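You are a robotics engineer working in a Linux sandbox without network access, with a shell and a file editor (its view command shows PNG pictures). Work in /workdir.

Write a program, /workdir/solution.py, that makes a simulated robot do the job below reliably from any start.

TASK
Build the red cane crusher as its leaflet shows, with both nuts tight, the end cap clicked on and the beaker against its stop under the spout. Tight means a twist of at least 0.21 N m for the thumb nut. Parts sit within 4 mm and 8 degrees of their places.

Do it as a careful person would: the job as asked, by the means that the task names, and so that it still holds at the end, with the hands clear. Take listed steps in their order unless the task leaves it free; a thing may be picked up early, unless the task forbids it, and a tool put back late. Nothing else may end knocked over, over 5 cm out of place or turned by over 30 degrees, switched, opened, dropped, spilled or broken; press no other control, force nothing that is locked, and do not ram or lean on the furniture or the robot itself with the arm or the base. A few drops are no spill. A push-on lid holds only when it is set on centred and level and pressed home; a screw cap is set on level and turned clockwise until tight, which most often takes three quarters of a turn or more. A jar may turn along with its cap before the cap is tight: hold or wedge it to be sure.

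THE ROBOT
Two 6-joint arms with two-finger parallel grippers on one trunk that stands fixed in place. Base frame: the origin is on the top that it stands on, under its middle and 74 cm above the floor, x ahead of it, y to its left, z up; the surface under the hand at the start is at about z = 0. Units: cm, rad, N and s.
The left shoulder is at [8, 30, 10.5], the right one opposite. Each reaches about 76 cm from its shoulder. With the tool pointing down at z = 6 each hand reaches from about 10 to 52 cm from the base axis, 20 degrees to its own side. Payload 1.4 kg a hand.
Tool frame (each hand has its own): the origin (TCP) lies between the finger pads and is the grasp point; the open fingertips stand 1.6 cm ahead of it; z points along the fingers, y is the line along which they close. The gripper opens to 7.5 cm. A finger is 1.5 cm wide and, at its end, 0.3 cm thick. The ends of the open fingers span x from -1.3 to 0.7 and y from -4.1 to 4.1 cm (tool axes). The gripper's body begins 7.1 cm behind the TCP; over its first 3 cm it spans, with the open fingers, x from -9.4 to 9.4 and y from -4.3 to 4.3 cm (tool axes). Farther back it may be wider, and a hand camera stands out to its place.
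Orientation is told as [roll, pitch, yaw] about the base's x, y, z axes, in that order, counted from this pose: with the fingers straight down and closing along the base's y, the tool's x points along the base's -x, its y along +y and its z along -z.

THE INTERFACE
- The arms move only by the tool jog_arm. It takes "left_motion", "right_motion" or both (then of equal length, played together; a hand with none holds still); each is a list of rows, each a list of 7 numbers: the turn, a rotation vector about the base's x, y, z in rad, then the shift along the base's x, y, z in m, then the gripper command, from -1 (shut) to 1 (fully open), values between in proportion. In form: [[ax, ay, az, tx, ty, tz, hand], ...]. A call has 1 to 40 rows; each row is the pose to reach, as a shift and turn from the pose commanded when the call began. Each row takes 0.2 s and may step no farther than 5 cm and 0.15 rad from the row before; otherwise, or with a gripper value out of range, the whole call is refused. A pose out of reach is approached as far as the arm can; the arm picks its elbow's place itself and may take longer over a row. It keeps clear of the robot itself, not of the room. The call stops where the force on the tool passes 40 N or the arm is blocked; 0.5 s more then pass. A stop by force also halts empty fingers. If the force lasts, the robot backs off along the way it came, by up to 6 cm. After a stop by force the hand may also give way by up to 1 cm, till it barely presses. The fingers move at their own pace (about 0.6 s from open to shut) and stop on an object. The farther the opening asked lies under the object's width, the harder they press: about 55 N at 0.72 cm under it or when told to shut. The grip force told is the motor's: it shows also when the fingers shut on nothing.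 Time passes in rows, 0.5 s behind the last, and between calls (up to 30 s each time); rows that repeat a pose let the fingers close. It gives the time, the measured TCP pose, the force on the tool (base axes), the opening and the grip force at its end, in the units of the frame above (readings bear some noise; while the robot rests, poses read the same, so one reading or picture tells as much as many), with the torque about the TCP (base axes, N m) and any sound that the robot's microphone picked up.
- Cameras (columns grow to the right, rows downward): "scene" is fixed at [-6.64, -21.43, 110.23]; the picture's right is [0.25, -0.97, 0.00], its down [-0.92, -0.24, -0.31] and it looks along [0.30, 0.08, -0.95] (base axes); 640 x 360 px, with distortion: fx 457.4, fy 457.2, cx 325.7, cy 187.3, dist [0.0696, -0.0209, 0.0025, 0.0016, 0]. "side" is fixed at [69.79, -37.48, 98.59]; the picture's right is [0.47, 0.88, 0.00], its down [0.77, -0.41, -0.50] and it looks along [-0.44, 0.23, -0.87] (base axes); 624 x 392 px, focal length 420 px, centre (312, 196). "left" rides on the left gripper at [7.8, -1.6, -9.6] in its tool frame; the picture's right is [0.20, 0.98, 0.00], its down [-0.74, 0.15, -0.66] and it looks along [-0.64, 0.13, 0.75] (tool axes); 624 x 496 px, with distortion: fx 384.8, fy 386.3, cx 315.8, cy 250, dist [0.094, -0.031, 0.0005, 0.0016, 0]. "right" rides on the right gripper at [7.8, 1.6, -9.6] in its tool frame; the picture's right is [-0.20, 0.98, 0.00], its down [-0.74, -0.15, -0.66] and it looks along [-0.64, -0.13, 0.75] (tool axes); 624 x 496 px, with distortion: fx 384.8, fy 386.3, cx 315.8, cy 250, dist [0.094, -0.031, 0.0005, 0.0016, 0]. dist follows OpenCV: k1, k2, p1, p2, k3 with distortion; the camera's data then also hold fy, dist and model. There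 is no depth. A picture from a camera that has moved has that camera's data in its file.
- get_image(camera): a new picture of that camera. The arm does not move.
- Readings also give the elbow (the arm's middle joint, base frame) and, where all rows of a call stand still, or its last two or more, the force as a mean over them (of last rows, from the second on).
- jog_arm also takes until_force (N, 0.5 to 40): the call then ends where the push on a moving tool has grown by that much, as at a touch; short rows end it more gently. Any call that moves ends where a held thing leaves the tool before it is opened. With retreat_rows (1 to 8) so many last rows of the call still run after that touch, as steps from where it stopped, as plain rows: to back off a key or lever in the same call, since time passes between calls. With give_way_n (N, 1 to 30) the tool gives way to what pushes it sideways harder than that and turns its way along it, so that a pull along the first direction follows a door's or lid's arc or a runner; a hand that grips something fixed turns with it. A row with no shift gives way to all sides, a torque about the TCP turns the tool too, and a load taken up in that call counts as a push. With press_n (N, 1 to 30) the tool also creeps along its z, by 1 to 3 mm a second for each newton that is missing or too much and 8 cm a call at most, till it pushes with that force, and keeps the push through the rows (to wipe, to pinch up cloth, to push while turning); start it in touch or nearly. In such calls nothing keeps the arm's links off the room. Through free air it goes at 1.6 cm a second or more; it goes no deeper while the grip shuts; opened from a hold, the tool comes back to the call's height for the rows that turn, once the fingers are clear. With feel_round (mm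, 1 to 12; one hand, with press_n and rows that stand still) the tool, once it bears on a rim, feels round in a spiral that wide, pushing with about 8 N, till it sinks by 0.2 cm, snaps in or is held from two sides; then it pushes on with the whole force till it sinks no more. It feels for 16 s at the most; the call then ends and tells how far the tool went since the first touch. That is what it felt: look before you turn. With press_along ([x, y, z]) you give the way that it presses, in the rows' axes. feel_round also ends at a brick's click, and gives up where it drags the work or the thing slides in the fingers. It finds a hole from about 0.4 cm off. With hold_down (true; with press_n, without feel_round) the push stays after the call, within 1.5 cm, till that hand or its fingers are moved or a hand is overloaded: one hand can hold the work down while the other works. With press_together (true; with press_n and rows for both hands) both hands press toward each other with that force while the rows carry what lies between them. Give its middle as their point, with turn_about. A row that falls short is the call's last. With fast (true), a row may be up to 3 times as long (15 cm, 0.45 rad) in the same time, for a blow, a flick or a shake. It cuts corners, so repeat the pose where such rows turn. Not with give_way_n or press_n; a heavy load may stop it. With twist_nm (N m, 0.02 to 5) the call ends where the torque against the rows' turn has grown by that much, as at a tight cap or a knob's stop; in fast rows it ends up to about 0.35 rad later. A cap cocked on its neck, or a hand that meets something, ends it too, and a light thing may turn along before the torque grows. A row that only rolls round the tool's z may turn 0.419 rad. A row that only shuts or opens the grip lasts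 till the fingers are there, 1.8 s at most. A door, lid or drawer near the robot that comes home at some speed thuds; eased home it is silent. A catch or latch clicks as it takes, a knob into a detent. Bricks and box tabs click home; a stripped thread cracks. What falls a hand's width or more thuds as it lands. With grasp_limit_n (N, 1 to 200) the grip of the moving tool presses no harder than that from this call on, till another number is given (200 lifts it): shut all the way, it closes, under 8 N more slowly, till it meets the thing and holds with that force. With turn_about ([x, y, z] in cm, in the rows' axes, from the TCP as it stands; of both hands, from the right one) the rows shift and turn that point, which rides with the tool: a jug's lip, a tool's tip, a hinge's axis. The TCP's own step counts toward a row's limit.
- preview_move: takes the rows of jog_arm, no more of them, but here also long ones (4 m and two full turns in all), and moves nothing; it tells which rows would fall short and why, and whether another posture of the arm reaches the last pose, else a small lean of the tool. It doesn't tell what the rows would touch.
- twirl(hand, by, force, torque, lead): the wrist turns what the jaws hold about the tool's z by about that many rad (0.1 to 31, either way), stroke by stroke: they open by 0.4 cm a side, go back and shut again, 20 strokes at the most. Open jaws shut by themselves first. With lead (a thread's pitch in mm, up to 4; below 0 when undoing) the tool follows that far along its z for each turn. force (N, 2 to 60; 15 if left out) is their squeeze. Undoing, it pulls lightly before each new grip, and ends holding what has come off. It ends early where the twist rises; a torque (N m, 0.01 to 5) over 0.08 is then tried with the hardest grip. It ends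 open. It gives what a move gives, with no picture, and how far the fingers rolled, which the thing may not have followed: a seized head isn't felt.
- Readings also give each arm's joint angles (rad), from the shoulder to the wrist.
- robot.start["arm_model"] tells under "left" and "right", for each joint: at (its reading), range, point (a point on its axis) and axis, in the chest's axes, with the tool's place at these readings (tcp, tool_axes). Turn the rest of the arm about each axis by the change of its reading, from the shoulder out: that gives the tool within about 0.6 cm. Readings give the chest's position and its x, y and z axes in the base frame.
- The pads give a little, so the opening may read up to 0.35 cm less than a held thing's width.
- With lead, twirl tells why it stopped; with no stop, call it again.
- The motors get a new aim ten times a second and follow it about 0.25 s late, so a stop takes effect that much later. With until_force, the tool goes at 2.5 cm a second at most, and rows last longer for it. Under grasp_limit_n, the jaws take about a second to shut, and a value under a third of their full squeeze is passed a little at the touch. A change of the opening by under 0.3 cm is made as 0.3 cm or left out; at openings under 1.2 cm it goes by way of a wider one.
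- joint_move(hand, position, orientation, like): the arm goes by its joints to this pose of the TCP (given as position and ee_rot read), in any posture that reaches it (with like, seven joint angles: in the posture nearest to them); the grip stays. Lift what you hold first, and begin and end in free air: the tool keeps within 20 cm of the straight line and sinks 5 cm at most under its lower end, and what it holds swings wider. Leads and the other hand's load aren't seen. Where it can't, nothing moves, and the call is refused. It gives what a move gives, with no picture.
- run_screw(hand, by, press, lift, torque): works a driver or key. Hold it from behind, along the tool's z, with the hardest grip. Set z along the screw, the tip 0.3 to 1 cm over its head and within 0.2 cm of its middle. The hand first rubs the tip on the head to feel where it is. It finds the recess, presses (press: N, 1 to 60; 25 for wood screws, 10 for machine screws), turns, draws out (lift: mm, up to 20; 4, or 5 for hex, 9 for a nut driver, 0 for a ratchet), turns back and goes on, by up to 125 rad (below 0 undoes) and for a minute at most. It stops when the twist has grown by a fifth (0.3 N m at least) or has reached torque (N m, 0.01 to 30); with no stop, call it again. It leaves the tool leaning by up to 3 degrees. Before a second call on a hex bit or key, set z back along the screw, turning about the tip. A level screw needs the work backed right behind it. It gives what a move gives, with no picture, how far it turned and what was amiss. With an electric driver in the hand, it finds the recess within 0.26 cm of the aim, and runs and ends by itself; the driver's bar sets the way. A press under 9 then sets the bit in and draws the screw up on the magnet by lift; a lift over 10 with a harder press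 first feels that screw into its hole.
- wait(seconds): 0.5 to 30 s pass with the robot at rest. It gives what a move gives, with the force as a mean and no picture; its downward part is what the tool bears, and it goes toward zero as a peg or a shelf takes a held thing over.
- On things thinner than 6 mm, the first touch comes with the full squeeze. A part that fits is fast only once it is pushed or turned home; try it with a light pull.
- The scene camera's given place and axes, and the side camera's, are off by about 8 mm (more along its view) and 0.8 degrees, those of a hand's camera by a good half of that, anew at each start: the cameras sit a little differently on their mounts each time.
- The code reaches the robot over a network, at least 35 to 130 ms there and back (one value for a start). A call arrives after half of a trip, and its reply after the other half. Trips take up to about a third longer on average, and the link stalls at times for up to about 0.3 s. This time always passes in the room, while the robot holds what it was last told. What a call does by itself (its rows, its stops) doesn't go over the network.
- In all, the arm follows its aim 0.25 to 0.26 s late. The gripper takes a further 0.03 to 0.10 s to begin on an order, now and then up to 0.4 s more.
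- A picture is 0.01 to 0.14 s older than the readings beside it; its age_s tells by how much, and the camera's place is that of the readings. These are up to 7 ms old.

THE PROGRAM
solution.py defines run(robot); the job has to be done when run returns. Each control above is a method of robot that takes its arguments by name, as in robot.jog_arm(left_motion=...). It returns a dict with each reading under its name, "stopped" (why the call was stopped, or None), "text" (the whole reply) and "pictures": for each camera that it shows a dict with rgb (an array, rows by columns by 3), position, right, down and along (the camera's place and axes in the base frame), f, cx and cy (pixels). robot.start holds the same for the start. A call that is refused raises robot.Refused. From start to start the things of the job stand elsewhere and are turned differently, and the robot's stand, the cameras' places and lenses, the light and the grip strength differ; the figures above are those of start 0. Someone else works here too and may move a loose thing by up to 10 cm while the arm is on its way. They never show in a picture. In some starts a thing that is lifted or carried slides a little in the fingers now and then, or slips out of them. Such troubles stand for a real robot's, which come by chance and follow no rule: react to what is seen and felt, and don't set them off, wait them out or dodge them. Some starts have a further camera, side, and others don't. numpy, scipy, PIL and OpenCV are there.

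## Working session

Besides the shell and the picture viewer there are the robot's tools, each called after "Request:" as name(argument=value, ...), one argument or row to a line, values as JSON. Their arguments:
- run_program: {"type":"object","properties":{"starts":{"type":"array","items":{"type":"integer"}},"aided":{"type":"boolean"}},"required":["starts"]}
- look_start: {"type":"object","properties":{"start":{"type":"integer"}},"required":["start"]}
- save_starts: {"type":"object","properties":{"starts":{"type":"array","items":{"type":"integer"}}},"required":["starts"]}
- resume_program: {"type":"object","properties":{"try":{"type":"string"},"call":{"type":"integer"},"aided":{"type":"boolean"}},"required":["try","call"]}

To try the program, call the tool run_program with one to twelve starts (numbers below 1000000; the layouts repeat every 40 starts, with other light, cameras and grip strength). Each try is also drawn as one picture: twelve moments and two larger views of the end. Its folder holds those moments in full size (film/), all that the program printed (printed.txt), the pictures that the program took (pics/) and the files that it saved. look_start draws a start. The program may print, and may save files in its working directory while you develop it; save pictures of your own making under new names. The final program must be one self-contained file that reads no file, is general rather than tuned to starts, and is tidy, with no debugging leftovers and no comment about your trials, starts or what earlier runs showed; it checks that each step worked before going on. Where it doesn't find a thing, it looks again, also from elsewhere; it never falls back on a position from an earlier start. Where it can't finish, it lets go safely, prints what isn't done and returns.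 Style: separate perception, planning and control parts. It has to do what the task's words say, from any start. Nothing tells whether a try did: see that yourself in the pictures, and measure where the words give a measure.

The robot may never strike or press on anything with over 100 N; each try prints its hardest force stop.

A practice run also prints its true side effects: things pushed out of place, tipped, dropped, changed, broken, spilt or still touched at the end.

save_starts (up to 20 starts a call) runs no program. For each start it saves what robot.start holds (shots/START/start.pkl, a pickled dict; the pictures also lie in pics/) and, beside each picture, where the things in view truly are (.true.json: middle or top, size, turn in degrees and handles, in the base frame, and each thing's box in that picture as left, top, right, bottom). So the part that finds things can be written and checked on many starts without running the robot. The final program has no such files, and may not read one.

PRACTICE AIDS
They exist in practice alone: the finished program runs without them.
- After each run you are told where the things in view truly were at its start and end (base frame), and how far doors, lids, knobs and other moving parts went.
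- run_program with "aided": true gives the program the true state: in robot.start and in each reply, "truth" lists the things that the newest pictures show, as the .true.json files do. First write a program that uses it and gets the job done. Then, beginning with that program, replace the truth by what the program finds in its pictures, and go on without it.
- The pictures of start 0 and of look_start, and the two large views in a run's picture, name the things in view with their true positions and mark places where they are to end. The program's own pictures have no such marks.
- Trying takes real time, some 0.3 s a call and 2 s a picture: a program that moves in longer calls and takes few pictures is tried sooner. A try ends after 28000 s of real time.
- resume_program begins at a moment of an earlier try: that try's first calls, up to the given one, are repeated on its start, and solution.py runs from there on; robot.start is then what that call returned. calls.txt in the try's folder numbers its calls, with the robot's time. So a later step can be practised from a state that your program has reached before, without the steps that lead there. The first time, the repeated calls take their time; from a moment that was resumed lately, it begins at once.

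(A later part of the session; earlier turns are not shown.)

```bash
cd /workdir && sed -n '/^def identify/,/^def has_room/p' src/f_find.py; cat > tmp/c7.py <<'E'
exec(open('dev/lib.py').read())
run='029_start45';S,V=ck_scene(run+'/ck_*_s14');meta=pickle.load(open(f'runs/{run}/meta.pkl','rb'));print(len(meta))
P=[runpic(run,m['n'],V) for m in meta[45:58]];ims=[]
S.parts=[p for p in S.parts if p.kind is not GEAR]
for spot in ((25.3,-37,2.3),(17.5,-50.5,2.3)):
    spot=np.array(spot);vs=[p for p in P if p.shows(spot[None],40).all() and norm(p.eye()-spot)<30][:3]
    m=identify(S,vs,spot,[GEAR],True);print(m.evidence,m.fit,len(vs))
    ims+=[draw(Outline(p,GEAR.shape,m.part.frame),330,1.2,r=8) for p in vs]+[np.zeros((330,330,3),np.uint8)]*(3-len(vs))
mont(ims,3,'tmp/a.png',1)
E
python3 tmp/c7.py
```

```text
def identify(scene, pictures, spot, kinds, upright):
    """The best match of the kinds, upright or else, with what lies at a spot."""
    screens = [solid for solid in scene.screens() if solid.distance(spot) < 22]
    views = best_views(pictures, spot, 2.0, 5, screens)
    bonuses = {kind: functools.partial(cover, kind, scene.wood) for kind in kinds}
    tried = [(*seek(kind.shape, at, views[:3 if kind.shape.size < 3 else 2], shifts, screens, bonuses[kind]), kind, tilt)
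             for kind in kinds if len(views) > 1 for tilt, at, shifts in guesses(scene, kind, spot, upright)]
    cov = doubt(3 * DEG, [0.4, 0.4, 0.1]) if upright else doubt(6 * DEG, 0.4)
    chosen, best = [], Match()
    for _, at, kind, tilt in sorted(tried, key=lambda entry: -entry[0]):
        if len(chosen) < (3 if upright else 7) and chosen.count((kind, tilt)) < (2 if upright else 3):
            chosen.append((kind, tilt))
            if not upright:
                at = polish(kind.shape, at, views[:3], screens, bonuses[kind])
            best = max(best, judge(scene, kind, at, views, screens, cov))
    if not upright and best.part and best.part.kind in ROLLS:
        either_way = best.part.frame.at @ turn_about(4.45 * Z, rot_about(X, np.array([0, np.pi])))
        best = max(judge(scene, kind, at, views, screens, cov) for kind in kinds if kind in ROLLS for at in either_way)
    return best


def sign_maps(scene, pictures, chart, on_crusher):
    """Maps of the signs of parts, each as (sign, levels, values on them, least value of a peak, distance of peaks).
    Beside the tints, the signs are the ribs of a lying roll and the plumb sides of a thin sleeve or a thick roll."""
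    plain = [0.9, 2.3, 3.3, 4.2] + [8.8, 17.9] * on_crusher
    levels, asides = np.array([(z, 0) for z in plain] + [(3, 0.94), (5.5, 0.94), (8, 0.94), (9.3, 0.59), (10.7, 0.59),
                                                         (3.7, 2.1), (6.3, 2.1)]).T
    tints, seen = overview(pictures, scene.wood, chart, levels, scene.screens(scene.parts), asides)
    tints = {tint: values * ramp(seen, 0, 0.8) for tint, values in tints.items()}

    def blurred(values, blur):
        return cv2.GaussianBlur(values, (0, 0), blur / chart.pitch)

    def opened(values, radius):
        return cv2.morphologyEx(values, cv2.MORPH_OPEN, disc(radius / chart.pitch))

    searches = [("brass", [0, 1], 0.1, 0.5), ("black", [0, 1], 0.15, 0.7), ("red", [1], 0.25, 2.0), ("grey", [1, 2], 0.18, 0.9)]
    searches += [(tint, [k], 0.25, 0.5) for tint in ("brass", "black") for k in (4, 5)] * on_crusher
    for tint, picked, least, blur in searches:
        maps = [blurred(values, blur) for values in tints[tint][picked]]
        yield tint, levels[picked], [each - 0.9 * opened(each, min(5 * blur, 7.0)) for each in maps], least, 3 * blur
    yield "ribbed", [2.5] * 2, [blurred(opened(blurred(each, 0.5), 1.2), 0.7) for each in tints["ribbed"][2:4]], 0.15, 3.0
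    sleeve, shaft, body = (blurred(each.mean(0), 0.18) for each in np.split(tints["plumb"][-7:], (3, 5)))
    yield "thin", [5.5], [sleeve], 0.42, 2.0
    yield "thick", [5.5], [np.sqrt(shaft * body)], 0.38, 3.0


def by_a_foot(point):
    """Whether a point lies where the bolts of an arm's foot may pass for parts."""
    return min(solid.distance(point * [1, 1, 0]) for solid in FOOT_PLATES) < 2


def spots_in(scene, pictures, xs, ys, on_crusher=False):
    """Places that show a sign of a part, the clearest first, as (sign, point)."""
    chart, spots = Chart(xs, ys, 0.33), []
    for sign, levels, maps, least, apart in sign_maps(scene, pictures, chart, on_crusher):
        for place, value in chart.peaks(np.max(maps, 0), least, apart):
            point = np.r_[place, levels[np.argmax([chart.read(values, place) for values in maps])]]
            if scene.is_open(point, sign != "grey") and point[2] - scene.ground(point, point[2]) < 6.1:
                if sign == "red":
                    zone = [(middle - 8, middle + 8) for middle in place]
                    point[:2] = find_rectangle(chart, maps[0], (10, 3), np.arange(0, 180, 10) * DEG, *zone)[1][:2, 3]
                by_foot = sign != "brass" and by_a_foot(point)
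                spots.append((value * {"brass": 2.0, "ribbed": 0.8}.get(sign, 1.0) * (0.3 if by_foot else 1), sign, point))
    return [spot[1:] for spot in sorted(spots, key=lambda spot: -spot[0])]


def kinds_at(scene, sign, spot):
    """The missing kinds that may lie at a spot which no known part takes up."""
    if any(solid.distance(spot) < 0.9 for part in scene.parts for solid in part.solids()):
        return []
    return [kind for kind in scene.missing() if sign in kind.signs]


def has_room(scene, part):
396
168.2937444014436 0.6292850792069491 3
233.48594215147537 0.7323059200159341 3
```

View /workdir/tmp/a.png

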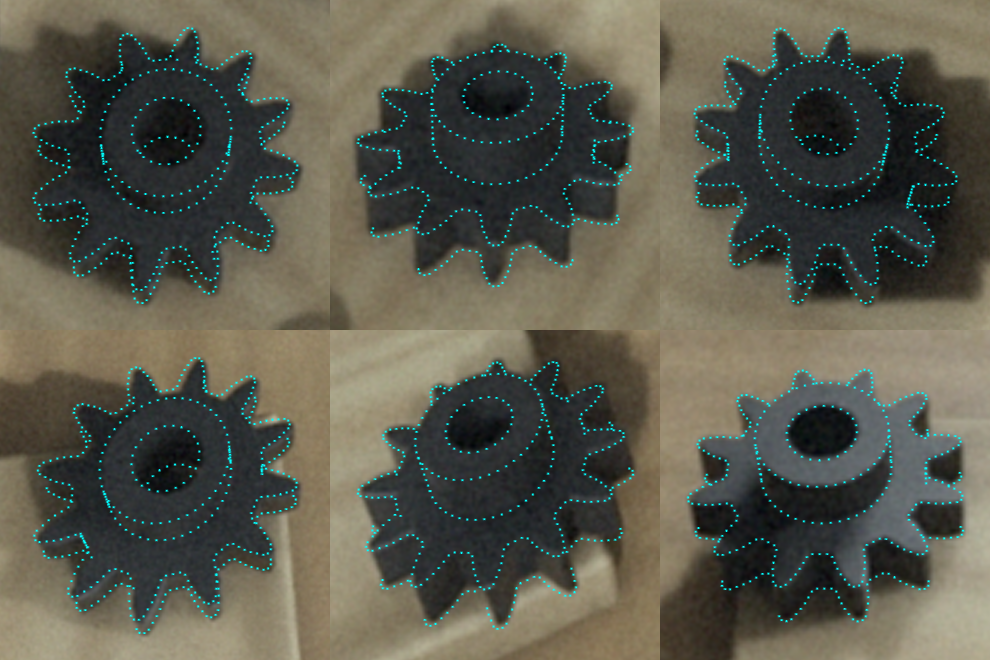

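```bash
cd /workdir && ./mk.sh tmp/e5.py; wc -l src/*.py; cat mk.sh; cat dev/devrun.py; cat dev/sub.py
```

```text
   211 src/a_geom.py
   162 src/b_arm.py
   281 src/c_shape.py
   294 src/d_sight.py
   147 src/e_calib.py
   476 src/f_find.py
   143 src/g_track.py
   224 src/h_path.py
   377 src/h_plan.py
   141 src/i_drive.py
   136 src/j_hands.py
   165 src/j_scout.py
   378 src/k_work.py
   167 src/l_build.py
  3302 total
#!/bin/bash
# mk.sh FILE : dev build; the sources, the dev driver and FILE in one file
cd /workdir
(echo "import os;os.environ['OMP_NUM_THREADS']='1';os.environ['OPENBLAS_NUM_THREADS']='1'"; cat src/*.py; echo; cat dev/devrun.py; echo "log=devlog;cv2.setNumThreads(1);np.set_printoptions(precision=2,suppress=True,linewidth=200)"; cat $1) > solution.py
python3 -m py_compile solution.py
import sys,pickle,time,os,importlib.util,traceback,glob
LOG=open('log.txt','w')
def devlog(*a):
    print(*[np.round(x,2) if isinstance(x,(np.ndarray,float)) else x for x in a],file=LOG,flush=True)
class Spy:
    """counts calls, keeps the metadata of pictures"""
    def __init__(s,r): s.r=r;s.start=r.start;s.Refused=r.Refused;s.n=0;s.last=r.start;s.meta=[];s.drive=None;s.rec=[];s.truth=r.start.get('truth')
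    def __getattr__(s,k):
        f=getattr(s.r,k)
        def call(**a):
            r=f(**a);s.n+=1
            if k=='get_image':
                c=a['camera'];s.truth=r.get('truth');s.meta.append(dict(n=s.n,cam=c,lens={x:y for x,y in r['pictures'][c].items() if x!='rgb'},last={x:y for x,y in s.last.items() if x not in('pictures','truth','text','arm_model')},truth=r.get('truth')))
                pickle.dump(s.meta,open('meta.pkl','wb'))
            else:
                s.last=r
                odd=[(x,r[x]) for x in r if not x.startswith(('left_','right_','time_s','text','pictures','truth','chest','head')) and r[x] and 'joints allow' not in x and 'stops so far' not in x and 'stopped in' not in x]
                if odd: devlog('  !',s.n,k,odd)
            return r
        return call
def which_start(robot):
    p=np.r_[robot.start['left_position'],robot.start['right_position']]
    T=pickle.load(open('/workdir/tmp/startpos.pkl','rb'));return min(T,key=lambda s:norm(T[s]-p))
def unpack_scene(d):
    K={k.name:k for k in COUNTS};S=Scene(Part(BASE,Frame(d['base'],None)),d['wood'] if isinstance(d['wood'],tuple) else tuple(tuple(d['wood'][h]) for h in HANDS))
    S.boards=[(BOARDS[k],Frame(a,None)) for k,a in d['boards']];S.stands=[(STAND,Frame(a@pose((-2.5*(k>0)*('v2' not in d),0,0)),None)) for k,a in enumerate(d['stands'])];S.clutter=[Solid(*c) for c in d['clutter']]
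    S.parts=[Part(K[n],Frame(grounded(S,K[n],a),doubt(3*DEG,.2))) for n,a in d['parts']];return S
def dev_setup(robot,H):
    s=which_start(robot);d=pickle.load(open(f'/workdir/tmp/scene{s}.pkl','rb'))
    for h in HANDS:
        t=H.drive.tool(h);az=-SIDE[h]*H.drive.joints(h)[0]
        H.drive.play(h,H.drive.line(h,nudged(t,np.r_[-0.45*heading(az+np.pi/2),-2,0,13]),step=2))
    for h in HANDS: H.arms[h].values=d['values'][h].copy()
    H.scene=unpack_scene(d);H.unseen=[];H.floor=0.;devlog('start',s,os.getcwd());return s
NPIC=[0]
def snap(outlines,part):
    """drawn outlines, one panel a picture"""
    ims=[];name=part.kind.name[:3];centre=part.middle() if part.kind in(PLATE,CRANK) else part.frame.world()[:3,3];half=max(4.5,min(12,1.2*part.kind.shape.size))
    for p in dict.fromkeys(o.picture for o in outlines):
        if centre is None: c,k=p.size/2,1.
        else: c,dep=p.project(centre);k=250/(half*p.focal[0]/dep)
        A=np.array([[-k,0,250+k*c[0]],[0,-k,250+k*c[1]]]);im=cv2.warpAffine((255*(p.rgb[:,:,::-1]/255.)**0.8).astype(np.uint8),A,(500,500),flags=cv2.INTER_CUBIC)
        for o in outlines:
            if o.picture is p and len(o.rows):
                for x in o.lay()[1]@A[:,:2].T+A[:,2]: cv2.circle(im,tuple(np.round(x*16).astype(int)),11,(255,255,0),-1,cv2.LINE_AA,4)
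        ims.append(im)
    NPIC[0]+=1;devlog('  v%03d'%NPIC[0]);ims and cv2.imwrite('v%03d_%s.jpg'%(NPIC[0],name),np.hstack(ims))
REC=[]
def record(drive):
    play=drive.play
    def logged(hand,*a,**k):
        r=play(hand,*a,**k);R=drive.readings
        REC.append(dict(hand=hand,aim=drive.aim[hand].copy(),read=drive.read(hand),f=R[hand+'_ft_force'],m=R[hand+'_moment'],load=drive.load[hand],stop=r,t=R['time_s']));pickle.dump(REC,open('rec.pkl','wb'));return r
    drive.play=logged
def save_state(W,robot,tag):
    """checkpoint for resume_program"""
    S=W.scene;d=W.drive
    part=lambda p:(p.kind.name,p.frame.at,p.frame.cov,SEATS.index(p.seat) if p.seat else None)
    st=dict(v2=1,values={h:W.arms[h].values for h in HANDS},base=S.base.frame.at,wood=S.wood,boards=[(1 if len(sh.fine)>1 else -1,f.at) for sh,f in S.boards],stands=[f.at for _,f in S.stands],clutter=[(c.at,c.half,c.round) for c in S.clutter],parts=[],
        full=[part(p) for p in S.parts],held={h:part(p) for h,p in W.held.items()},drive={k:getattr(d,k) for k in('aim','lead','push','asked','load','wish','readings','lenses')},more={k:getattr(W,k) for k in('done',) if hasattr(W,k)})
    st['drive']['readings']={k:v for k,v in d.readings.items() if k not in('pictures','truth','arm_model')}
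    pickle.dump(st,open('ck_%03d_%s.pkl'%(robot.n,tag),'wb'));devlog('== checkpoint',robot.n,tag,'t=%.0f cpu=%.0f'%(d.readings['time_s'],time.process_time()))
def resume(robot,f):
    st=pickle.load(open(glob.glob('/workdir/runs/'+f+'*.pkl')[0],'rb'));K={k.name:k for k in COUNTS}
    robot.start=dict(st['drive']['readings'],pictures=st['drive']['lenses']);robot.last=robot.start;robot.n=int(f.split('ck_')[1][:3]);W=Builder(robot);S=W.scene=unpack_scene(st)
    for h in HANDS: W.arms[h].values=st['values'][h]
    W.unseen=[];W.floor=0.;vars(W.drive).update(st['drive']);vars(W).update(st['more'])
    S.parts=[Part(K[n],Frame(a,c,S.base.frame if k is not None else None),None if k is None else SEATS[k]) for n,a,c,k in st['full']]
    W.held={h:Part(K[n],Frame(a,c,Frame(W.drive.tool(h)@W.arms[h].mount(),None))) for h,(n,a,c,k) in st['held'].items()};return W

def dump_scene(W,f):
    S=W.scene
    pickle.dump(dict(v2=1,values={h:W.arms[h].values for h in HANDS},base=S.base.frame.at,wood=S.wood,boards=[(1 if len(sh.fine)>1 else -1,fr.at) for sh,fr in S.boards],stands=[fr.at for _,fr in S.stands],clutter=[(c.at,c.half,c.round) for c in S.clutter],parts=[(p.kind.name,p.frame.at) for p in S.parts]),open(f,'wb'))
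def full(robot,ck=None,last=20):
    robot=Spy(robot);t0=time.time();W=resume(robot,ck) if ck else Builder(robot);end='done'
    try:
        if not ck: W.survey();dump_scene(W,'scene.pkl');devlog('missing',[k.name for k in W.scene.missing()])
        for seat in SEATS[W.done:last]:
            save_state(W,robot,'s%02d'%W.done);devlog('real %.0f'%(time.time()-t0));W.persist(seat);W.done+=1
    except Trouble as e: end=str(e)
    except Exception as e: devlog(traceback.format_exc());end=repr(e)
    save_state(W,robot,'end')
    try: W.leave()
    except Exception as e: devlog(traceback.format_exc())
    LOG.flush();T=sum('TROUBLE' in l for l in open('log.txt'))
    print(W.done,end,'| %d troubles, %d pics, real %.0f cpu %.0f sim %.0f'%(T,len(robot.meta),time.time()-t0,time.process_time(),W.drive.readings['time_s']))
def sub(f,a,b,n=1):
    f=f if '/' in f else [x for x in __import__('glob').glob('/workdir/src/%s*.py'%f)][0]
    s=open(f).read();assert a in s,(f,a);open(f,'w').write(s.replace(a,b) if n==0 else s.replace(a,b,n))
def between(f,a,b,new):
    """replace from the start of a up to (not including) b; b None = to the end"""
    f=f if '/' in f else [x for x in __import__('glob').glob('/workdir/src/%s*.py'%f)][0]
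    s=open(f).read();i=s.index(a);j=len(s) if b is None else s.index(b,i+1);open(f,'w').write(s[:i]+new+s[j:])
```

```bash
cd /workdir && cat src/l_build.py
```

```text
# ======================================================================================================================
# Control: the job
# ======================================================================================================================

class Builder(Worker):
    """Works through the leaflet's steps, checks each, and sets right what goes wrong."""

    def __init__(self, robot):
        super().__init__(robot)
        self.done, self.leg, self.misses = 0, None, 0
        self.turns_left, self.aligned = 8, False

    def build(self):
        self.survey()
        for seat in SEATS:
            self.persist(seat)
            self.done += 1

    def persist(self, seat, patience=15):
        """Does a seat's step, again and again if need be."""
        while True:
            try:
                self.complete(seat)
                break
            except Trouble as trouble:
                log("TROUBLE", trouble)
                patience -= 5 if isinstance(trouble, Lost) else 1
                if patience <= 0:
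                    raise
                self.recover(seat)
        for arm in self.arms.values():
            arm.start_afresh()

    def complete(self, seat):
        if seat.kind is CAP and not self.scene.fitted(CRANK_SEAT):
            self.complete(CRANK_SEAT)
        self.fill(seat)
        part = self.scene.fitted(seat)
        if seat.kind is NUT:
            Screwing(self, part).tighten()
        if seat.kind in (CRANK, CAP):
            self.align_crank()
        if seat.kind is CAP and "pop" in self.drive.sounds:
            part.loosen(part.frame.world())
            raise Trouble("the end cap has come off")

    def fill(self, seat):
        """Gets a part into a seat, by way of the table where no one hold will do."""
        for _ in range(7):
            if self.scene.fitted(seat):
                return
            if not self.held:
                leg = self.choose_leg(seat)
                log("LEG", SEATS.index(seat), leg.part.kind.name, leg.hand, leg.part.middle(), np.arctan2(-leg.hold[2, 0], -leg.hold[2, 2]) / DEG, leg.grip.point, leg.rest is not None, leg.drag, leg.effort)
                self.leg, self.misses = leg, 0
                self.pick(leg)
            (hand, part), = self.held.items()
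            if part.kind is not seat.kind:
                self.put_aside(hand)
            elif self.leg.drag is not None:
                self.let_go(hand)
                self.withdraw(hand)
            elif self.misses % 3 == 2 or self.leg.grip.slack:
                self.put_aside(hand)
            elif self.leg.rest:
                self.put(hand, [self.leg.rest])
            elif self.leg.then:
                log("PASS", self.leg.then.hand, self.leg.then.grip.point, np.arctan2(-self.leg.then.hold[2, 0], -self.leg.then.hold[2, 2]) / DEG)
                self.hand_over(self.leg.then)
                self.leg, self.misses = self.leg.then, 0
            else:
                Fitting(self, hand, seat).insert()
                self.confirm(part)
        raise Trouble(f"the {seat.kind.name} does not get to its seat")

    def choose_leg(self, seat):
        """The first leg towards a seat. If there is none, one of the parts for it is to be looked at afresh."""
        self.retrieve(seat.kind)
        try:
            return plan_leg(self.arms, self.scene, seat)
        except Trouble:
            for part in self.scene.loose(seat.kind)[:1]:
                self.forget(part)
            raise

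    def confirm(self, part):
        """Checks that a part sits in its seat. If it does not, it counts as loose or as lost."""
        scene, seat = self.scene, part.seat

        def look_closely():
            self.check_base()
            part.sit(seat, scene.base)
            return find_in_seat(scene, part, self.view(part, (17, 28), 3))

        at = find_in_seat(scene, part, [self.drive.picture(hand) for hand in HANDS])
        if at is None or not sits_well(seat, at):
            at = look_closely()
        if at is None:
            self.forget(part)
            self.retrieve(part.kind)
            if part.kind not in scene.missing():
                raise Trouble(f"the {part.kind.name} has fallen from its seat")
            scene.parts.append(part)
            at = look_closely()
        if at is None:
            self.forget(part)
            raise Lost(f"the {part.kind.name} is not to be seen in its seat")
        part.loosen(scene.base.frame.at @ at)
        if not sits_well(seat, at):
            raise Trouble(f"the {part.kind.name} does not sit well")
        part.sit(seat, scene.base, 0.25)

    def align_crank(self):
        """Turns the crank if it does not point as the leaflet shows."""
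        scene, crank = self.scene, self.scene.fitted(CRANK_SEAT)
        while True:
            at, seat = find_in_seat(scene, crank, self.view(crank, (22, 34))), crank.seat
            self.aligned = at is not None and abs(yaw_of(at)) < 3.5 * DEG
            if self.aligned or not self.turns_left:
                return
            self.turns_left -= 1
            if at is not None:
                turn = np.clip(-yaw_of(at), -0.8, 0.8)
                turns = turn_about(carry(scene.base.frame.at, seat.place), rot_about(Z, np.linspace(0, turn, 12)))
                leg = Handling(self.arms, scene, crank).turning_leg(turns[[0, 6, -1]] @ crank.frame.world())
                log("TURN", turn / DEG, leg.hand, leg.grip.point)
                self.take(leg)
                try:
                    self.drive.play(leg.hand, self.arms[leg.hand].joints_for(turns @ self.drive.tool(leg.hand)))
                finally:
                    self.let_go(leg.hand).sit(seat, scene.base, 0.5)
                self.withdraw(leg.hand)

    def recover(self, seat):
        """Takes stock after a step that failed."""
        if self.tried:
            self.arms[self.tried[0]].failed_in.append(self.tried[1])
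        self.tried, self.misses, self.floor = None, self.misses + 1, 0.0
        for hand in HANDS:
            with contextlib.suppress(Trouble):
                if hand in self.held and not self.holds(hand):
                    self.forget(self.let_go(hand))
                self.withdraw(hand)
        with contextlib.suppress(Trouble):
            self.check_base()
            if seat.kind is CAP and self.scene.fitted(CRANK_SEAT) and not self.scene.fitted(seat):
                self.confirm(self.scene.fitted(CRANK_SEAT))

    def leave(self):
        """Sets down what is held and takes the hands clear."""
        for hand in HANDS:
            with contextlib.suppress(Trouble):
                if hand in self.held:
                    self.put_aside(hand)
            with contextlib.suppress(Trouble):
                self.park(hand)


def run(robot):
    builder = Builder(robot)
    try:
        builder.build()
    except Trouble as trouble:
        print(f"Stopped: {trouble}. Not done:", ", ".join(seat.kind.name for seat in SEATS[builder.done:]))
    builder.leave()
```

```bash
cd /workdir && cat src/j_scout.py
```

```text
def cells(xs, ys, z=2.0):
    """Points over a part of the table, but for the robot's feet."""
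    points = Chart(xs, ys, 3.0).points(z).reshape(-1, 3)
    return points[np.min([norm(points[:, :2] - foot) for foot in ((0, 0), (6, 30), (6, -30))], 0) > 6]


class Scout(Hands):
    """Looks round with the hands' cameras till it knows where everything is."""

    def look(self, hand, *wishes, tries=300):
        """Takes pictures for wishes, each told as points, number of views, distances and earlier pictures."""
        if hand in self.held:
            return []
        space, lens, pictures = self.space(hand), self.drive.lenses[hand], []
        views = [q for points, count, distances, earlier in wishes
                 for q in plan_views(space, lens, points, count, distances, self.rng, self.scene.screens(), earlier, tries)]
        for q in in_short_order(self.drive.joints(hand), views):
            with contextlib.suppress(Trouble):
                self.go(hand, q, FULL_OPENING)
                pictures.append(self.drive.picture(hand))
        return pictures

    def survey(self):
        """Calibrates the arms and finds the base, the fixtures and the parts."""
        for hand in HANDS:
            across = heading(np.pi / 2 - SIDE[hand] * self.drive.joints(hand)[0])
            self.drive.reach(hand, nudged(self.drive.tool(hand), np.r_[-0.45 * across, -2, 0, 13]), 10.0)
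        pictures, scene = [], self.scene
        for turn in range(3):
            try:
                self.sweep(pictures, ("right", "left") if turn % 2 == 0 else ("left", "right"))
                calibration = self.calibrate(pictures)
                break
            except Trouble:
                if turn == 2:
                    raise
        find_fixtures(scene, pictures, calibration.points[calibration.sure])
        self.unseen, spots = [], find_plain_parts(scene, pictures, *self.table())
        level = [part for part in scene.parts if part.kind is not GEAR and abs(part.frame.at[2, 2]) > 0.9999]
        calibration.anchor([scene.base] + level, (3, 3, 2.5, 2, 1.6))
        self.examine(spots, pictures)
        if scene.missing():
            self.search(*self.table(), pictures)

    def sweep(self, pictures, order):
        """Adds pictures from high up, by each hand in turn, of the base, the leaflet and that hand's side."""
        self.park(order[1])
        pictures += self.look(order[0], (cells((18, 42), (-25, 36), 8.0), 4, (36, 55), ()))
        x, y = find_tray(pictures)[:2, 3]
        leaflet = np.array([(50 + z / 2, y + along, z) for along in range(-4, 30, 5) for z in (3, 10, 17, 24)])
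        for hand in order:
            count, side = (14, (y - 2, y + 61)) if hand == "left" else (11, (y - 56, y + 12))
            self.park(OTHER[hand])
            pictures += self.look(hand, (cells((x - 7, x + 7), (y - 8, y + 8), 8.0), 4, (24, 48), ()),
                                  (leaflet, 4, (26, 55), ()), (cells((5, 57), side), count, (26, 48), pictures), tries=500)

    def calibrate(self, pictures):
        calibration = Calibration(self.arms, pictures)
        for picture in pictures:
            postures = {picture.hand: self.arms[picture.hand].true_joints(picture.read), OTHER[picture.hand]: PARK}
            picture.place_robot([self.arms[h].balls(q, hand_balls(h, FULL_OPENING)) for h, q in postures.items()])
        base = Part(BASE, Frame(find_base(pictures), None))
        calibration.anchor([base], (20, 10, 5, 3, 3, 3, 3, 3, 3, 2.5, 2.5, 2))
        self.scene.base, self.scene.wood = base, wood_hues(pictures)
        for picture in pictures:
            picture.frame.cov = None
        return calibration

    def beware(self, spots=None):
        """Keeps the hands over whatever may stand unseen, anywhere or at the given spots."""
        tall = ({*ROLLS} & {*self.scene.missing()} if spots is None
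                else any(sign == "thick" and kinds_at(self.scene, sign, spot) for sign, spot in spots))
        self.floor = 15.0 if tall else 8.0

    def close_views(self, spot, pictures, count):
        """Adds to the pictures till so many show a spot from near by; returns those that do."""
        screens, near = self.scene.screens(), self.floor + 8
        points = spot + np.r_[2.5 * heading(np.arange(5) * 2 * np.pi / 5), [Z]]

        def good():
            return [picture for picture in pictures if norm(picture.eye() - spot) < near + 12
                    and picture.shows(points, 15).mean() > 0.8 and unhidden(points, picture.eye(), screens).mean() > 0.6]

        for hand, enough in zip(sorted(HANDS, key=lambda h: -SIDE[h] * spot[1]), (count, 2)):
            if len(good()) < enough:
                if norm(self.drive.balls(OTHER[hand])[0] - spot).min() < 25:
                    self.park(OTHER[hand])
                pictures += self.look(hand, (points, count - len(good()), (near, near + 10), good()), tries=150)
        return good()

    def inspect(self, spot, kinds, pictures, count=3):
        """Finds out from close views which of the kinds lies at a spot."""
        views = self.close_views(spot, pictures, count)
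        views += [picture for picture in best_views(pictures, spot, 2.0, 3, self.scene.screens()) if picture not in views]
        match = identify(self.scene, views, spot, kinds, True)
        if match.fit < 0.85:
            match = max(match, identify(self.scene, views, spot, kinds, False))
        log("inspect", spot, len(pictures), len(views), match.part and match.part.kind.name, match.evidence, match.fit)
        return match

    def examine(self, spots, pictures, most=20):
        """Inspects spots at which missing parts may lie; the doubtful ones last and twice."""
        scene, tried, doubtful = self.scene, [], []
        for sign, spot in spots:
            self.beware(spots)
            kinds = [kind for kind in kinds_at(scene, sign, spot)
                     if all(norm(spot - at) > 1.6 or kind not in those for at, those in tried)]
            if kinds and len(tried) < most:
                tried.append((spot, kinds))
                match = self.inspect(spot, kinds, pictures)
                if match.fit > 0.6:
                    large = match.part.kind.shape.size > 4
                    if not (accept(scene, match, 0.86, 130 if large else 60) or accept(scene, match, 0.7, 145 + 30 * large)):
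                        doubtful.append(match)
        for match in sorted(doubtful, reverse=True):
            if has_room(scene, match.part) and not by_a_foot(match.part.middle()):
                kinds = [kind for kind in scene.missing() if match.part.kind.signs[0] in kind.signs]
                accept(scene, self.inspect(match.part.middle(), kinds, pictures, 5), 0.68, 60)
        self.floor = 0.0

    def search(self, xs, ys, pictures, on_crusher=False):
        """Looks over a zone afresh for the missing parts."""
        self.beware()
        points = cells(xs, ys)
        for hand in HANDS:
            mine = points[SIDE[hand] * (points[:, 1] - self.scene.base.frame.at[1, 3] / 2) > -4]
            if len(mine) > len(points) / 4:
                self.park(OTHER[hand])
                pictures += self.look(hand, (mine, min(4 + len(mine) // 40, 12), (25, 42), pictures))
        self.examine(find_plain_parts(self.scene, pictures, xs, ys, on_crusher), pictures)

    def retrieve(self, needed):
        """Seeks a lost part where it was last known and round there; a kind that is needed, all over the table."""
        scene, pictures = self.scene, []
        if self.last_seen:
            (kind, (x, y, _)), self.last_seen = self.last_seen, None
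            self.examine([(kind.signs[0], np.r_[x, y, scene.ground(np.r_[x, y, 0]) + 1.2])], pictures)
            if kind in scene.missing():
                self.search((max(x - 15, 0), x + 15), (y - 15, y + 15), pictures, True)
            if kind in scene.missing():
                self.search(*self.table(), pictures, True)
        elif not scene.loose(needed):
            self.search(*self.table(), pictures, True)

    def view(self, thing, distances, count=2):
        """Fresh pictures of a thing, by the nearer hand if it is free."""
        middle, pictures = thing.middle(), []
        points = middle + 1.15 * (carry(thing.frame.world(), thing.kind.corners[::3]) - middle)
        for hand in sorted(HANDS, key=lambda each: -SIDE[each] * middle[1]):
            if len(pictures) < count and hand not in self.held:
                self.park(OTHER[hand])
                pictures += self.look(hand, (points, count, distances, ()), tries=150)
        return pictures

    def check_base(self):
        """Looks whether the base stands where it did, and finds it if it does not."""
        base, before = self.scene.base, self.scene.base.frame.at
        pictures = self.view(base, (30, 45))
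        if pictures and find_crusher(self.scene, pictures)[base][0] < 0.42:
            base.frame.at = before
            find_base_again(self.scene, self.view(base, (38, 52), 5))

    def table(self):
        """The spans of x and y in which parts may lie."""
        return (3, 60), self.scene.base.frame.at[1, 3] + np.array([-58, 62])
```

```bash
cd /workdir && cp -r src bak/src_ctx15a && python3 - <<'E'
exec(open('/workdir/dev/sub.py').read())
sub('j_scout','if match.fit > 0.6:','if match.fit > 0.55:')
sub('j_scout','''                accept(scene, self.inspect(match.part.middle(), kinds, pictures, 5), 0.68, 60)
''','''                match = self.inspect(match.part.middle(), kinds, pictures, 5)
                if not accept(scene, match, 0.68, 60):
                    accept(scene, match, 0.55, 200)
''')
E
cat src/j_hands.py src/i_drive.py
```

```text
PARK = np.array([-1.1, -0.3, 1.25, 1.4, 1.57, 0.0])
FREE = 2.3


class Hands:
    """Moves the hands among the things on the table, and takes and lets go of parts."""

    def __init__(self, robot):
        self.drive, self.rng = Driver(robot), np.random.default_rng(0)
        self.arms, self.scene, self.held = self.drive.arms, Scene(), {}
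        self.unseen, self.floor = [block((43, 90), (-100, 100), (0, 27.5))], 19.0
        self.last_seen = None

    def holds(self, hand):
        """Whether there is something between the fingers."""
        drive = self.drive
        return drive.readings[f"{hand}_grip_force"] > 4 and drive.opening(hand) > drive.asked[hand] + 0.08

    def forget(self, part):
        """Takes a part off the scene, to be sought round where it was."""
        self.scene.parts.remove(part)
        self.last_seen = part.kind, part.middle()

    def in_tool(self, hand):
        """The held part's pose in the tool frame."""
        return self.arms[hand].mount() @ self.held[hand].frame.at

    def riding(self, hand, *openings):
        balls = [hand_balls(hand, opening) for opening in openings or [self.drive.opening(hand)]]
        if hand in self.held:
            own = self.held[hand].kind.balls
            balls.append(np.c_[carry(self.in_tool(hand), own[:, :3]), own[:, 3]])
        return np.concatenate(balls)

    def balls(self, hand, q=None):
        return self.arms[hand].balls(self.drive.joints(hand) if q is None else q, self.riding(hand))

    def space(self, hand, *openings, without=()):
        return Space(self.arms[hand], self.riding(hand, *openings), self.scene.solids(without) + self.unseen,
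                     self.balls(OTHER[hand]), self.floor)

    def park(self, hand):
        if travel_between(self.drive.joints(hand), PARK) > 0.1:
            self.go(hand, PARK, tidy=False)

    def make_room(self, hand, postures):
        """Parks the other arm if it stands near any of the postures."""
        near = Space(self.arms[hand], self.riding(hand), [], self.balls(OTHER[hand]), floor=-99)
        alone = Space(self.arms[hand], self.riding(hand), [], floor=-99)
        if np.any(near.clearance(postures, 3.0) < alone.clearance(postures, 3.0) - 0.01):
            self.park(OTHER[hand])

    def go(self, hand, goal, opening=None, tidy=True):
        """Takes an arm to a posture, clear of everything; the fingers change their opening in free air."""
        drive, start = self.drive, self.drive.joints(hand)
        if tidy:
            self.make_room(hand, start + (goal - start) * np.linspace(0.2, 1, 9)[:, None])
        openings = [drive.opening(hand)] + [opening] * (opening is not None)
        space, wide = self.space(hand), self.space(hand, *openings)
        unfound = {kind for kind in self.scene.missing() if kind.shape.size > 3}
        laden = hand in self.held and travel_between(start, goal) > 0.6 and unfound <= {self.held[hand].kind}
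        if not laden and wide.line_is_free(start, goal, np.clip(wide.clearance([start, goal]).min() - 0.05, 0.8, FREE)):
            drive.follow(hand, [start, goal], opening=opening)
            return
        out = space.way_out(start, 1.0, self.rng)
        out += wide.way_out(out[-1], FREE, self.rng)[1:]
        into = wide.way_out(goal, FREE, self.rng)[::-1]
        try:
            between = laden and wide.low_way(out[-1], into[0], self.rng) or wide.path(out[-1], into[0], self.rng)
        except Trouble:
            if not tidy:
                raise
            self.park(OTHER[hand])
            between = self.space(hand, *openings).path(out[-1], into[0], self.rng)
        drive.follow(hand, out, 7.0)
        drive.follow(hand, between, 14.0 if drive.load[hand] > 0.1 else 20.0, opening)
        drive.follow(hand, into, 7.0)

    def withdraw(self, hand, gap=1.5):
        self.drive.follow(hand, self.space(hand).way_out(self.drive.joints(hand), gap, self.rng), 7.0)

    def approach(self, hand, part, grip, grasp):
        """The opening, and the step back from a grasp, with which the fingers best get round a part."""
        arm, best = self.arms[hand], (-np.inf,)
        up = unit(Z - grasp[:3, 1] * grasp[2, 1])
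        backs = [rot_about(grasp[:3, 1], turn) @ unit(share * up - (1 - share) * grasp[:3, 2]) * length
                 for share, turn in ((0, 0), (0.5, 0), (1, 0), (0, 0.5), (0, -0.5)) for length in (5.0, 3.5, 2.5)]
        steps = np.array([0, 0.15, 0.3, 0.5, 0.75, 1])[:, None, None] * backs
        q = arm.joints_for(shifted(grasp, steps)).reshape(-1, 6)
        for more in (2.0, 1.3, 0.8, 0.5):
            opening = min(grip.width + more, FULL_OPENING)
            space = Space(arm, hand_balls(hand, opening), self.scene.solids())
            gaps = space.clearance(q, 1.5, SLOPE).reshape(6, -1)
            merits = 3 * np.minimum(gaps.min(0), 0.6) + np.minimum(gaps, 0.9).mean(0) + gaps[-1] + 0.1 * norm(backs)
            merits += 0.1 * more - 0.01 * np.arange(len(backs))
            if merits.max() > best[0]:
                best = merits.max(), gaps[:, merits.argmax()].min(), opening, backs[merits.argmax()]
        if best[1] < -GRAZE - 0.1:
            raise Trouble(f"no room for the fingers round the {part.kind.name}")
        return best[2:]

    def pinch(self, hand, part, grip):
        """Shuts the fingers on a part. Tells by how much they then stand wider than the grip's width."""
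        self.drive.fingers(hand, max(grip.width - grip.slack - (0.45 if part.kind is BEAKER else 1.0), 0))
        log("closed", part.kind.name, round(self.drive.opening(hand) - grip.width, 2), self.drive.readings[f"{hand}_grip_force"])
        return self.drive.opening(hand) - grip.width

    def take_over(self, hand, part, grip):
        """Checks that the fingers have got a part, which from then on rides with the hand's camera."""
        drive, kind = self.drive, part.kind
        if not -0.45 - grip.slack < drive.opening(hand) - grip.width < 0.2:
            drive.fingers(hand, min(max(grip.width, drive.opening(hand)) + 1.0, FULL_OPENING))
            raise Missed(f"the fingers did not get the {kind.name}")
        held = inverse(drive.tool(hand)) @ part.frame.world()
        point, axis = carry(held, grip.point), held[:3, 2]
        square = rot_onto(axis, axis if grip.slack else unit(axis * [1, 0, 1]))
        held = shifted(turn_about(point, square) @ held, -point[1] * Y)
        mount = self.arms[hand].mount()
        turn = np.kron(np.eye(2), mount[:3, :3])
        cov = doubt(np.array([0.7, 2, 0.7]) * DEG, (0.12, 0.05, 0.12))
        cov[:3, :3] += np.outer(axis, axis) * (4 * DEG) ** 2 * (kind.fold > 0)
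        part.frame = Frame(inverse(mount) @ held, turn.T @ cov @ turn, Frame(drive.tool(hand) @ mount, None))
        self.scene.parts.remove(part)
        self.held[hand] = part

    def let_go(self, hand, more=0.7):
        """Opens the fingers a little; the part stays where it is."""
        part, at = self.held[hand], self.drive.tool(hand) @ self.in_tool(hand)
        self.drive.relax(hand)
        self.drive.fingers(hand, min(self.drive.opening(hand) + 0.1 + more, FULL_OPENING))
        del self.held[hand]
        part.loosen(at)
        self.scene.parts.append(part)
        return part


# ======================================================================================================================
# Control: moving the arms
# ======================================================================================================================

class Driver:
    """Moves the arms, keeps their readings and takes their pictures. Postures are true joints unless called read."""
    STIFFNESS = np.array([250.0, 250.0, 250.0, 10.0, 10.0, 10.0])
    LAG = np.array([0.05, 0.1, 0.1, 0.28, 0.25, 0.3]) * DEG

    def __init__(self, robot):
        self.robot, self.readings = robot, dict(robot.start)
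        self.lenses = {hand: robot.start["pictures"][hand] for hand in HANDS}
        self.arms, self.drawn = ({hand: Arm(hand) for hand in HANDS} for _ in range(2))
        self.aim = {hand: self.read(hand) for hand in HANDS}
        self.lead = {hand: np.zeros(6) for hand in HANDS}
        self.push = {hand: np.zeros(3) for hand in HANDS}
        self.asked = dict.fromkeys(HANDS, FULL_OPENING)
        self.load = dict.fromkeys(HANDS, 0.0)
        self.wish = {hand: self.joints(hand) for hand in HANDS}
        self.sounds, self.halted = [], set()

    def read(self, hand):
        axes = Rotation.from_euler("xyz", self.readings[f"{hand}_ee_rot"]).as_matrix() @ TOOL_DOWN
        return self.drawn[hand].joints_for(pose(self.readings[f"{hand}_position"], axes))

    def joints(self, hand):
        return self.arms[hand].true_joints(self.read(hand), self.load[hand])

    def give(self, hand, q):
        """By how much the load and the push keep the joints from their aims."""
        arm = self.arms[hand]
        pushing = self.push[hand] @ arm.jacobian(q, arm.tool(q)[..., :3, 3])[..., 3:, :] / 100
        return (arm.torques(q, self.load[hand]) - arm.torques(q) - pushing) / self.STIFFNESS

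    def relax(self, hand):
        """Aims the arm where it is, so that it neither bears nor presses on anything."""
        q = self.joints(hand)
        self.load[hand], self.push[hand] = 0.0, np.zeros(3)
        self.play(hand, [q] * 2)

    def tool(self, hand):
        return self.arms[hand].tool(self.joints(hand))

    def opening(self, hand):
        return self.readings[f"{hand}_opening"]

    def balls(self, hand):
        return self.arms[hand].balls(self.joints(hand), hand_balls(hand, self.opening(hand)))

    def picture(self, hand):
        shot = self.robot.get_image(camera=hand)["pictures"][hand]
        frame = Frame(self.tool(hand) @ self.arms[hand].mount(), doubt(0.2 * DEG, 0.08))
        return Picture(shot, hand, self.read(hand), frame, [self.balls(each) for each in HANDS])

    def play(self, hand, postures, openings=None, **options):
        """Aims at one posture after the other, 0.2 s each. Returns why the arm stopped early, or None. After such a
        stop, the arm takes its load up again by and by."""
        postures = np.array(postures)
        if np.isnan(postures).any():
            raise Trouble(f"the {hand} arm cannot reach there")
        ramp = min(len(postures), 6) if hand in self.halted else 1
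        shares = np.minimum(np.arange(1, len(postures) + 1) / ramp, 1)[:, None]
        aims = self.arms[hand].read_joints(postures, self.load[hand]) - shares * self.give(hand, postures)
        self.halted.discard(hand)
        for aim, step in zip(aims, np.diff(postures, axis=0, prepend=[self.wish[hand]])):
            self.lead[hand] = np.clip(self.lead[hand] + step, -self.LAG, self.LAG)
            aim[:] = np.clip(aim + self.lead[hand], JOINT_LOW - 0.012, JOINT_HIGH + 0.012)
        self.wish[hand] = postures[-1]
        openings = np.broadcast_to(self.asked[hand] if openings is None else openings, len(aims))
        steps = step_between(*(self.drawn[hand].tool(q) for q in (np.r_[[self.aim[hand]], aims[:-1]], aims)))
        counts = np.ceil(np.maximum(norm(steps[:, :3]) / 0.135, norm(steps[:, 3:]) / 4.5) + 1e-9).astype(int)
        aims = np.concatenate([np.linspace(a, b, count + 1)[1:]
                               for a, b, count in zip([self.aim[hand], *aims], aims, counts)])
        openings = np.repeat(np.clip(openings, 0, FULL_OPENING), counts)
        for first in range(0, len(aims), 40):
            part = slice(first, first + 40)
            rows = step_between(self.drawn[hand].tool(self.aim[hand]), self.drawn[hand].tool(aims[part]))
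            rows = np.c_[rows[:, :3], rows[:, 3:] / 100, 2 * openings[part] / FULL_OPENING - 1]
            try:
                reply = self.robot.jog_arm(**{f"{hand}_motion": rows.tolist()}, **options)
            except self.robot.Refused as refusal:
                raise Trouble(f"a move of the {hand} arm was refused ({refusal})") from refusal
            self.readings = {**self.readings, **reply}
            self.sounds += [reply["heard"]] if reply.get("heard") else []
            self.aim[hand], self.asked[hand] = aims[part][-1], openings[part][-1]
            stopped = reply["stopped"] or next((key for key in reply if "as far as" in key or "short" in key), None)
            if stopped:
                for what in BODY, OTHER_ARM:
                    self.arms[hand].shy[what] += 1.0 * (f"meet the {what}" in reply["text"])
                self.aim[hand], self.wish[hand] = self.read(hand), self.joints(hand)
                self.halted.add(hand)
                return stopped
        return None

    def fingers(self, hand, opening):
        self.play(hand, [self.wish[hand]] * 3, opening)

    def follow(self, hand, way, speed=20.0, opening=None):
        """Goes along postures in free air at about `speed` cm a second, slowing down at each of them."""
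        if len(way) < 2:
            return
        postures = []
        for a, b in zip(way, way[1:]):
            sweep = np.abs(b - a) @ [35, 30, 28, 20, 15, 10]
            count = int(np.ceil(0.62 * sweep / (0.2 * speed))) + 1
            share = np.linspace(0, 1, count + 1)[1:, None]
            postures += list(a + (b - a) * (0.4 * share + 0.6 * share ** 2 * (3 - 2 * share)))
        stopped = self.play(hand, postures + [way[-1]], opening) or self.true_up(hand)
        if stopped:
            reached = travel_between(np.array(postures), self.joints(hand)).argmin()
            if "reach" in stopped and reached > 1:
                self.play(hand, postures[max(reached - 4, 0):reached][::-1])
            raise Trouble(f"the {hand} arm stopped on its way ({stopped})")

    def true_up(self, hand):
        """If an arm in free air rests well off its aim, the robot has moved that aim; this sets it right again."""
        miss = step_between(self.tool(hand), self.arms[hand].tool(self.wish[hand]))
        if norm(miss[3:]) > 0.45: log("miss", hand, miss * [57, 57, 57, 1, 1, 1], self.readings[f"{hand}_ft_force"])
        if max(norm(miss[3:]), 15 * norm(miss[:3])) < 0.7 or norm(self.readings[f"{hand}_ft_force"]) > 12:
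            return None
        self.aim[hand] = self.aim[hand] + self.joints(hand) - self.wish[hand]
        return self.play(hand, [self.wish[hand]] * 2)

    def line(self, hand, goal, start=None, step=0.5):
        """The postures that take the tool straight to a pose."""
        arm = self.arms[hand]
        start = arm.tool(self.wish[hand]) if start is None else start
        whole = step_between(start, goal)
        count = int(max(norm(whole[3:]), 12 * norm(whole[:3])) / step) + 1
        q = arm.joints_for(nudged(start, whole * np.linspace(0, 1, count + 1)[1:, None]))
        if arm.room(q).min() < -0.01:
            raise Trouble(f"the {hand} arm cannot reach along its line")
        return q

    def reach(self, hand, goal, speed=5.0):
        """Takes the tool straight to a pose nearby."""
        stopped = self.play(hand, self.line(hand, goal, step=0.2 * speed))
        if stopped:
            raise Trouble(f"the {hand} arm stopped on its way ({stopped})")
```

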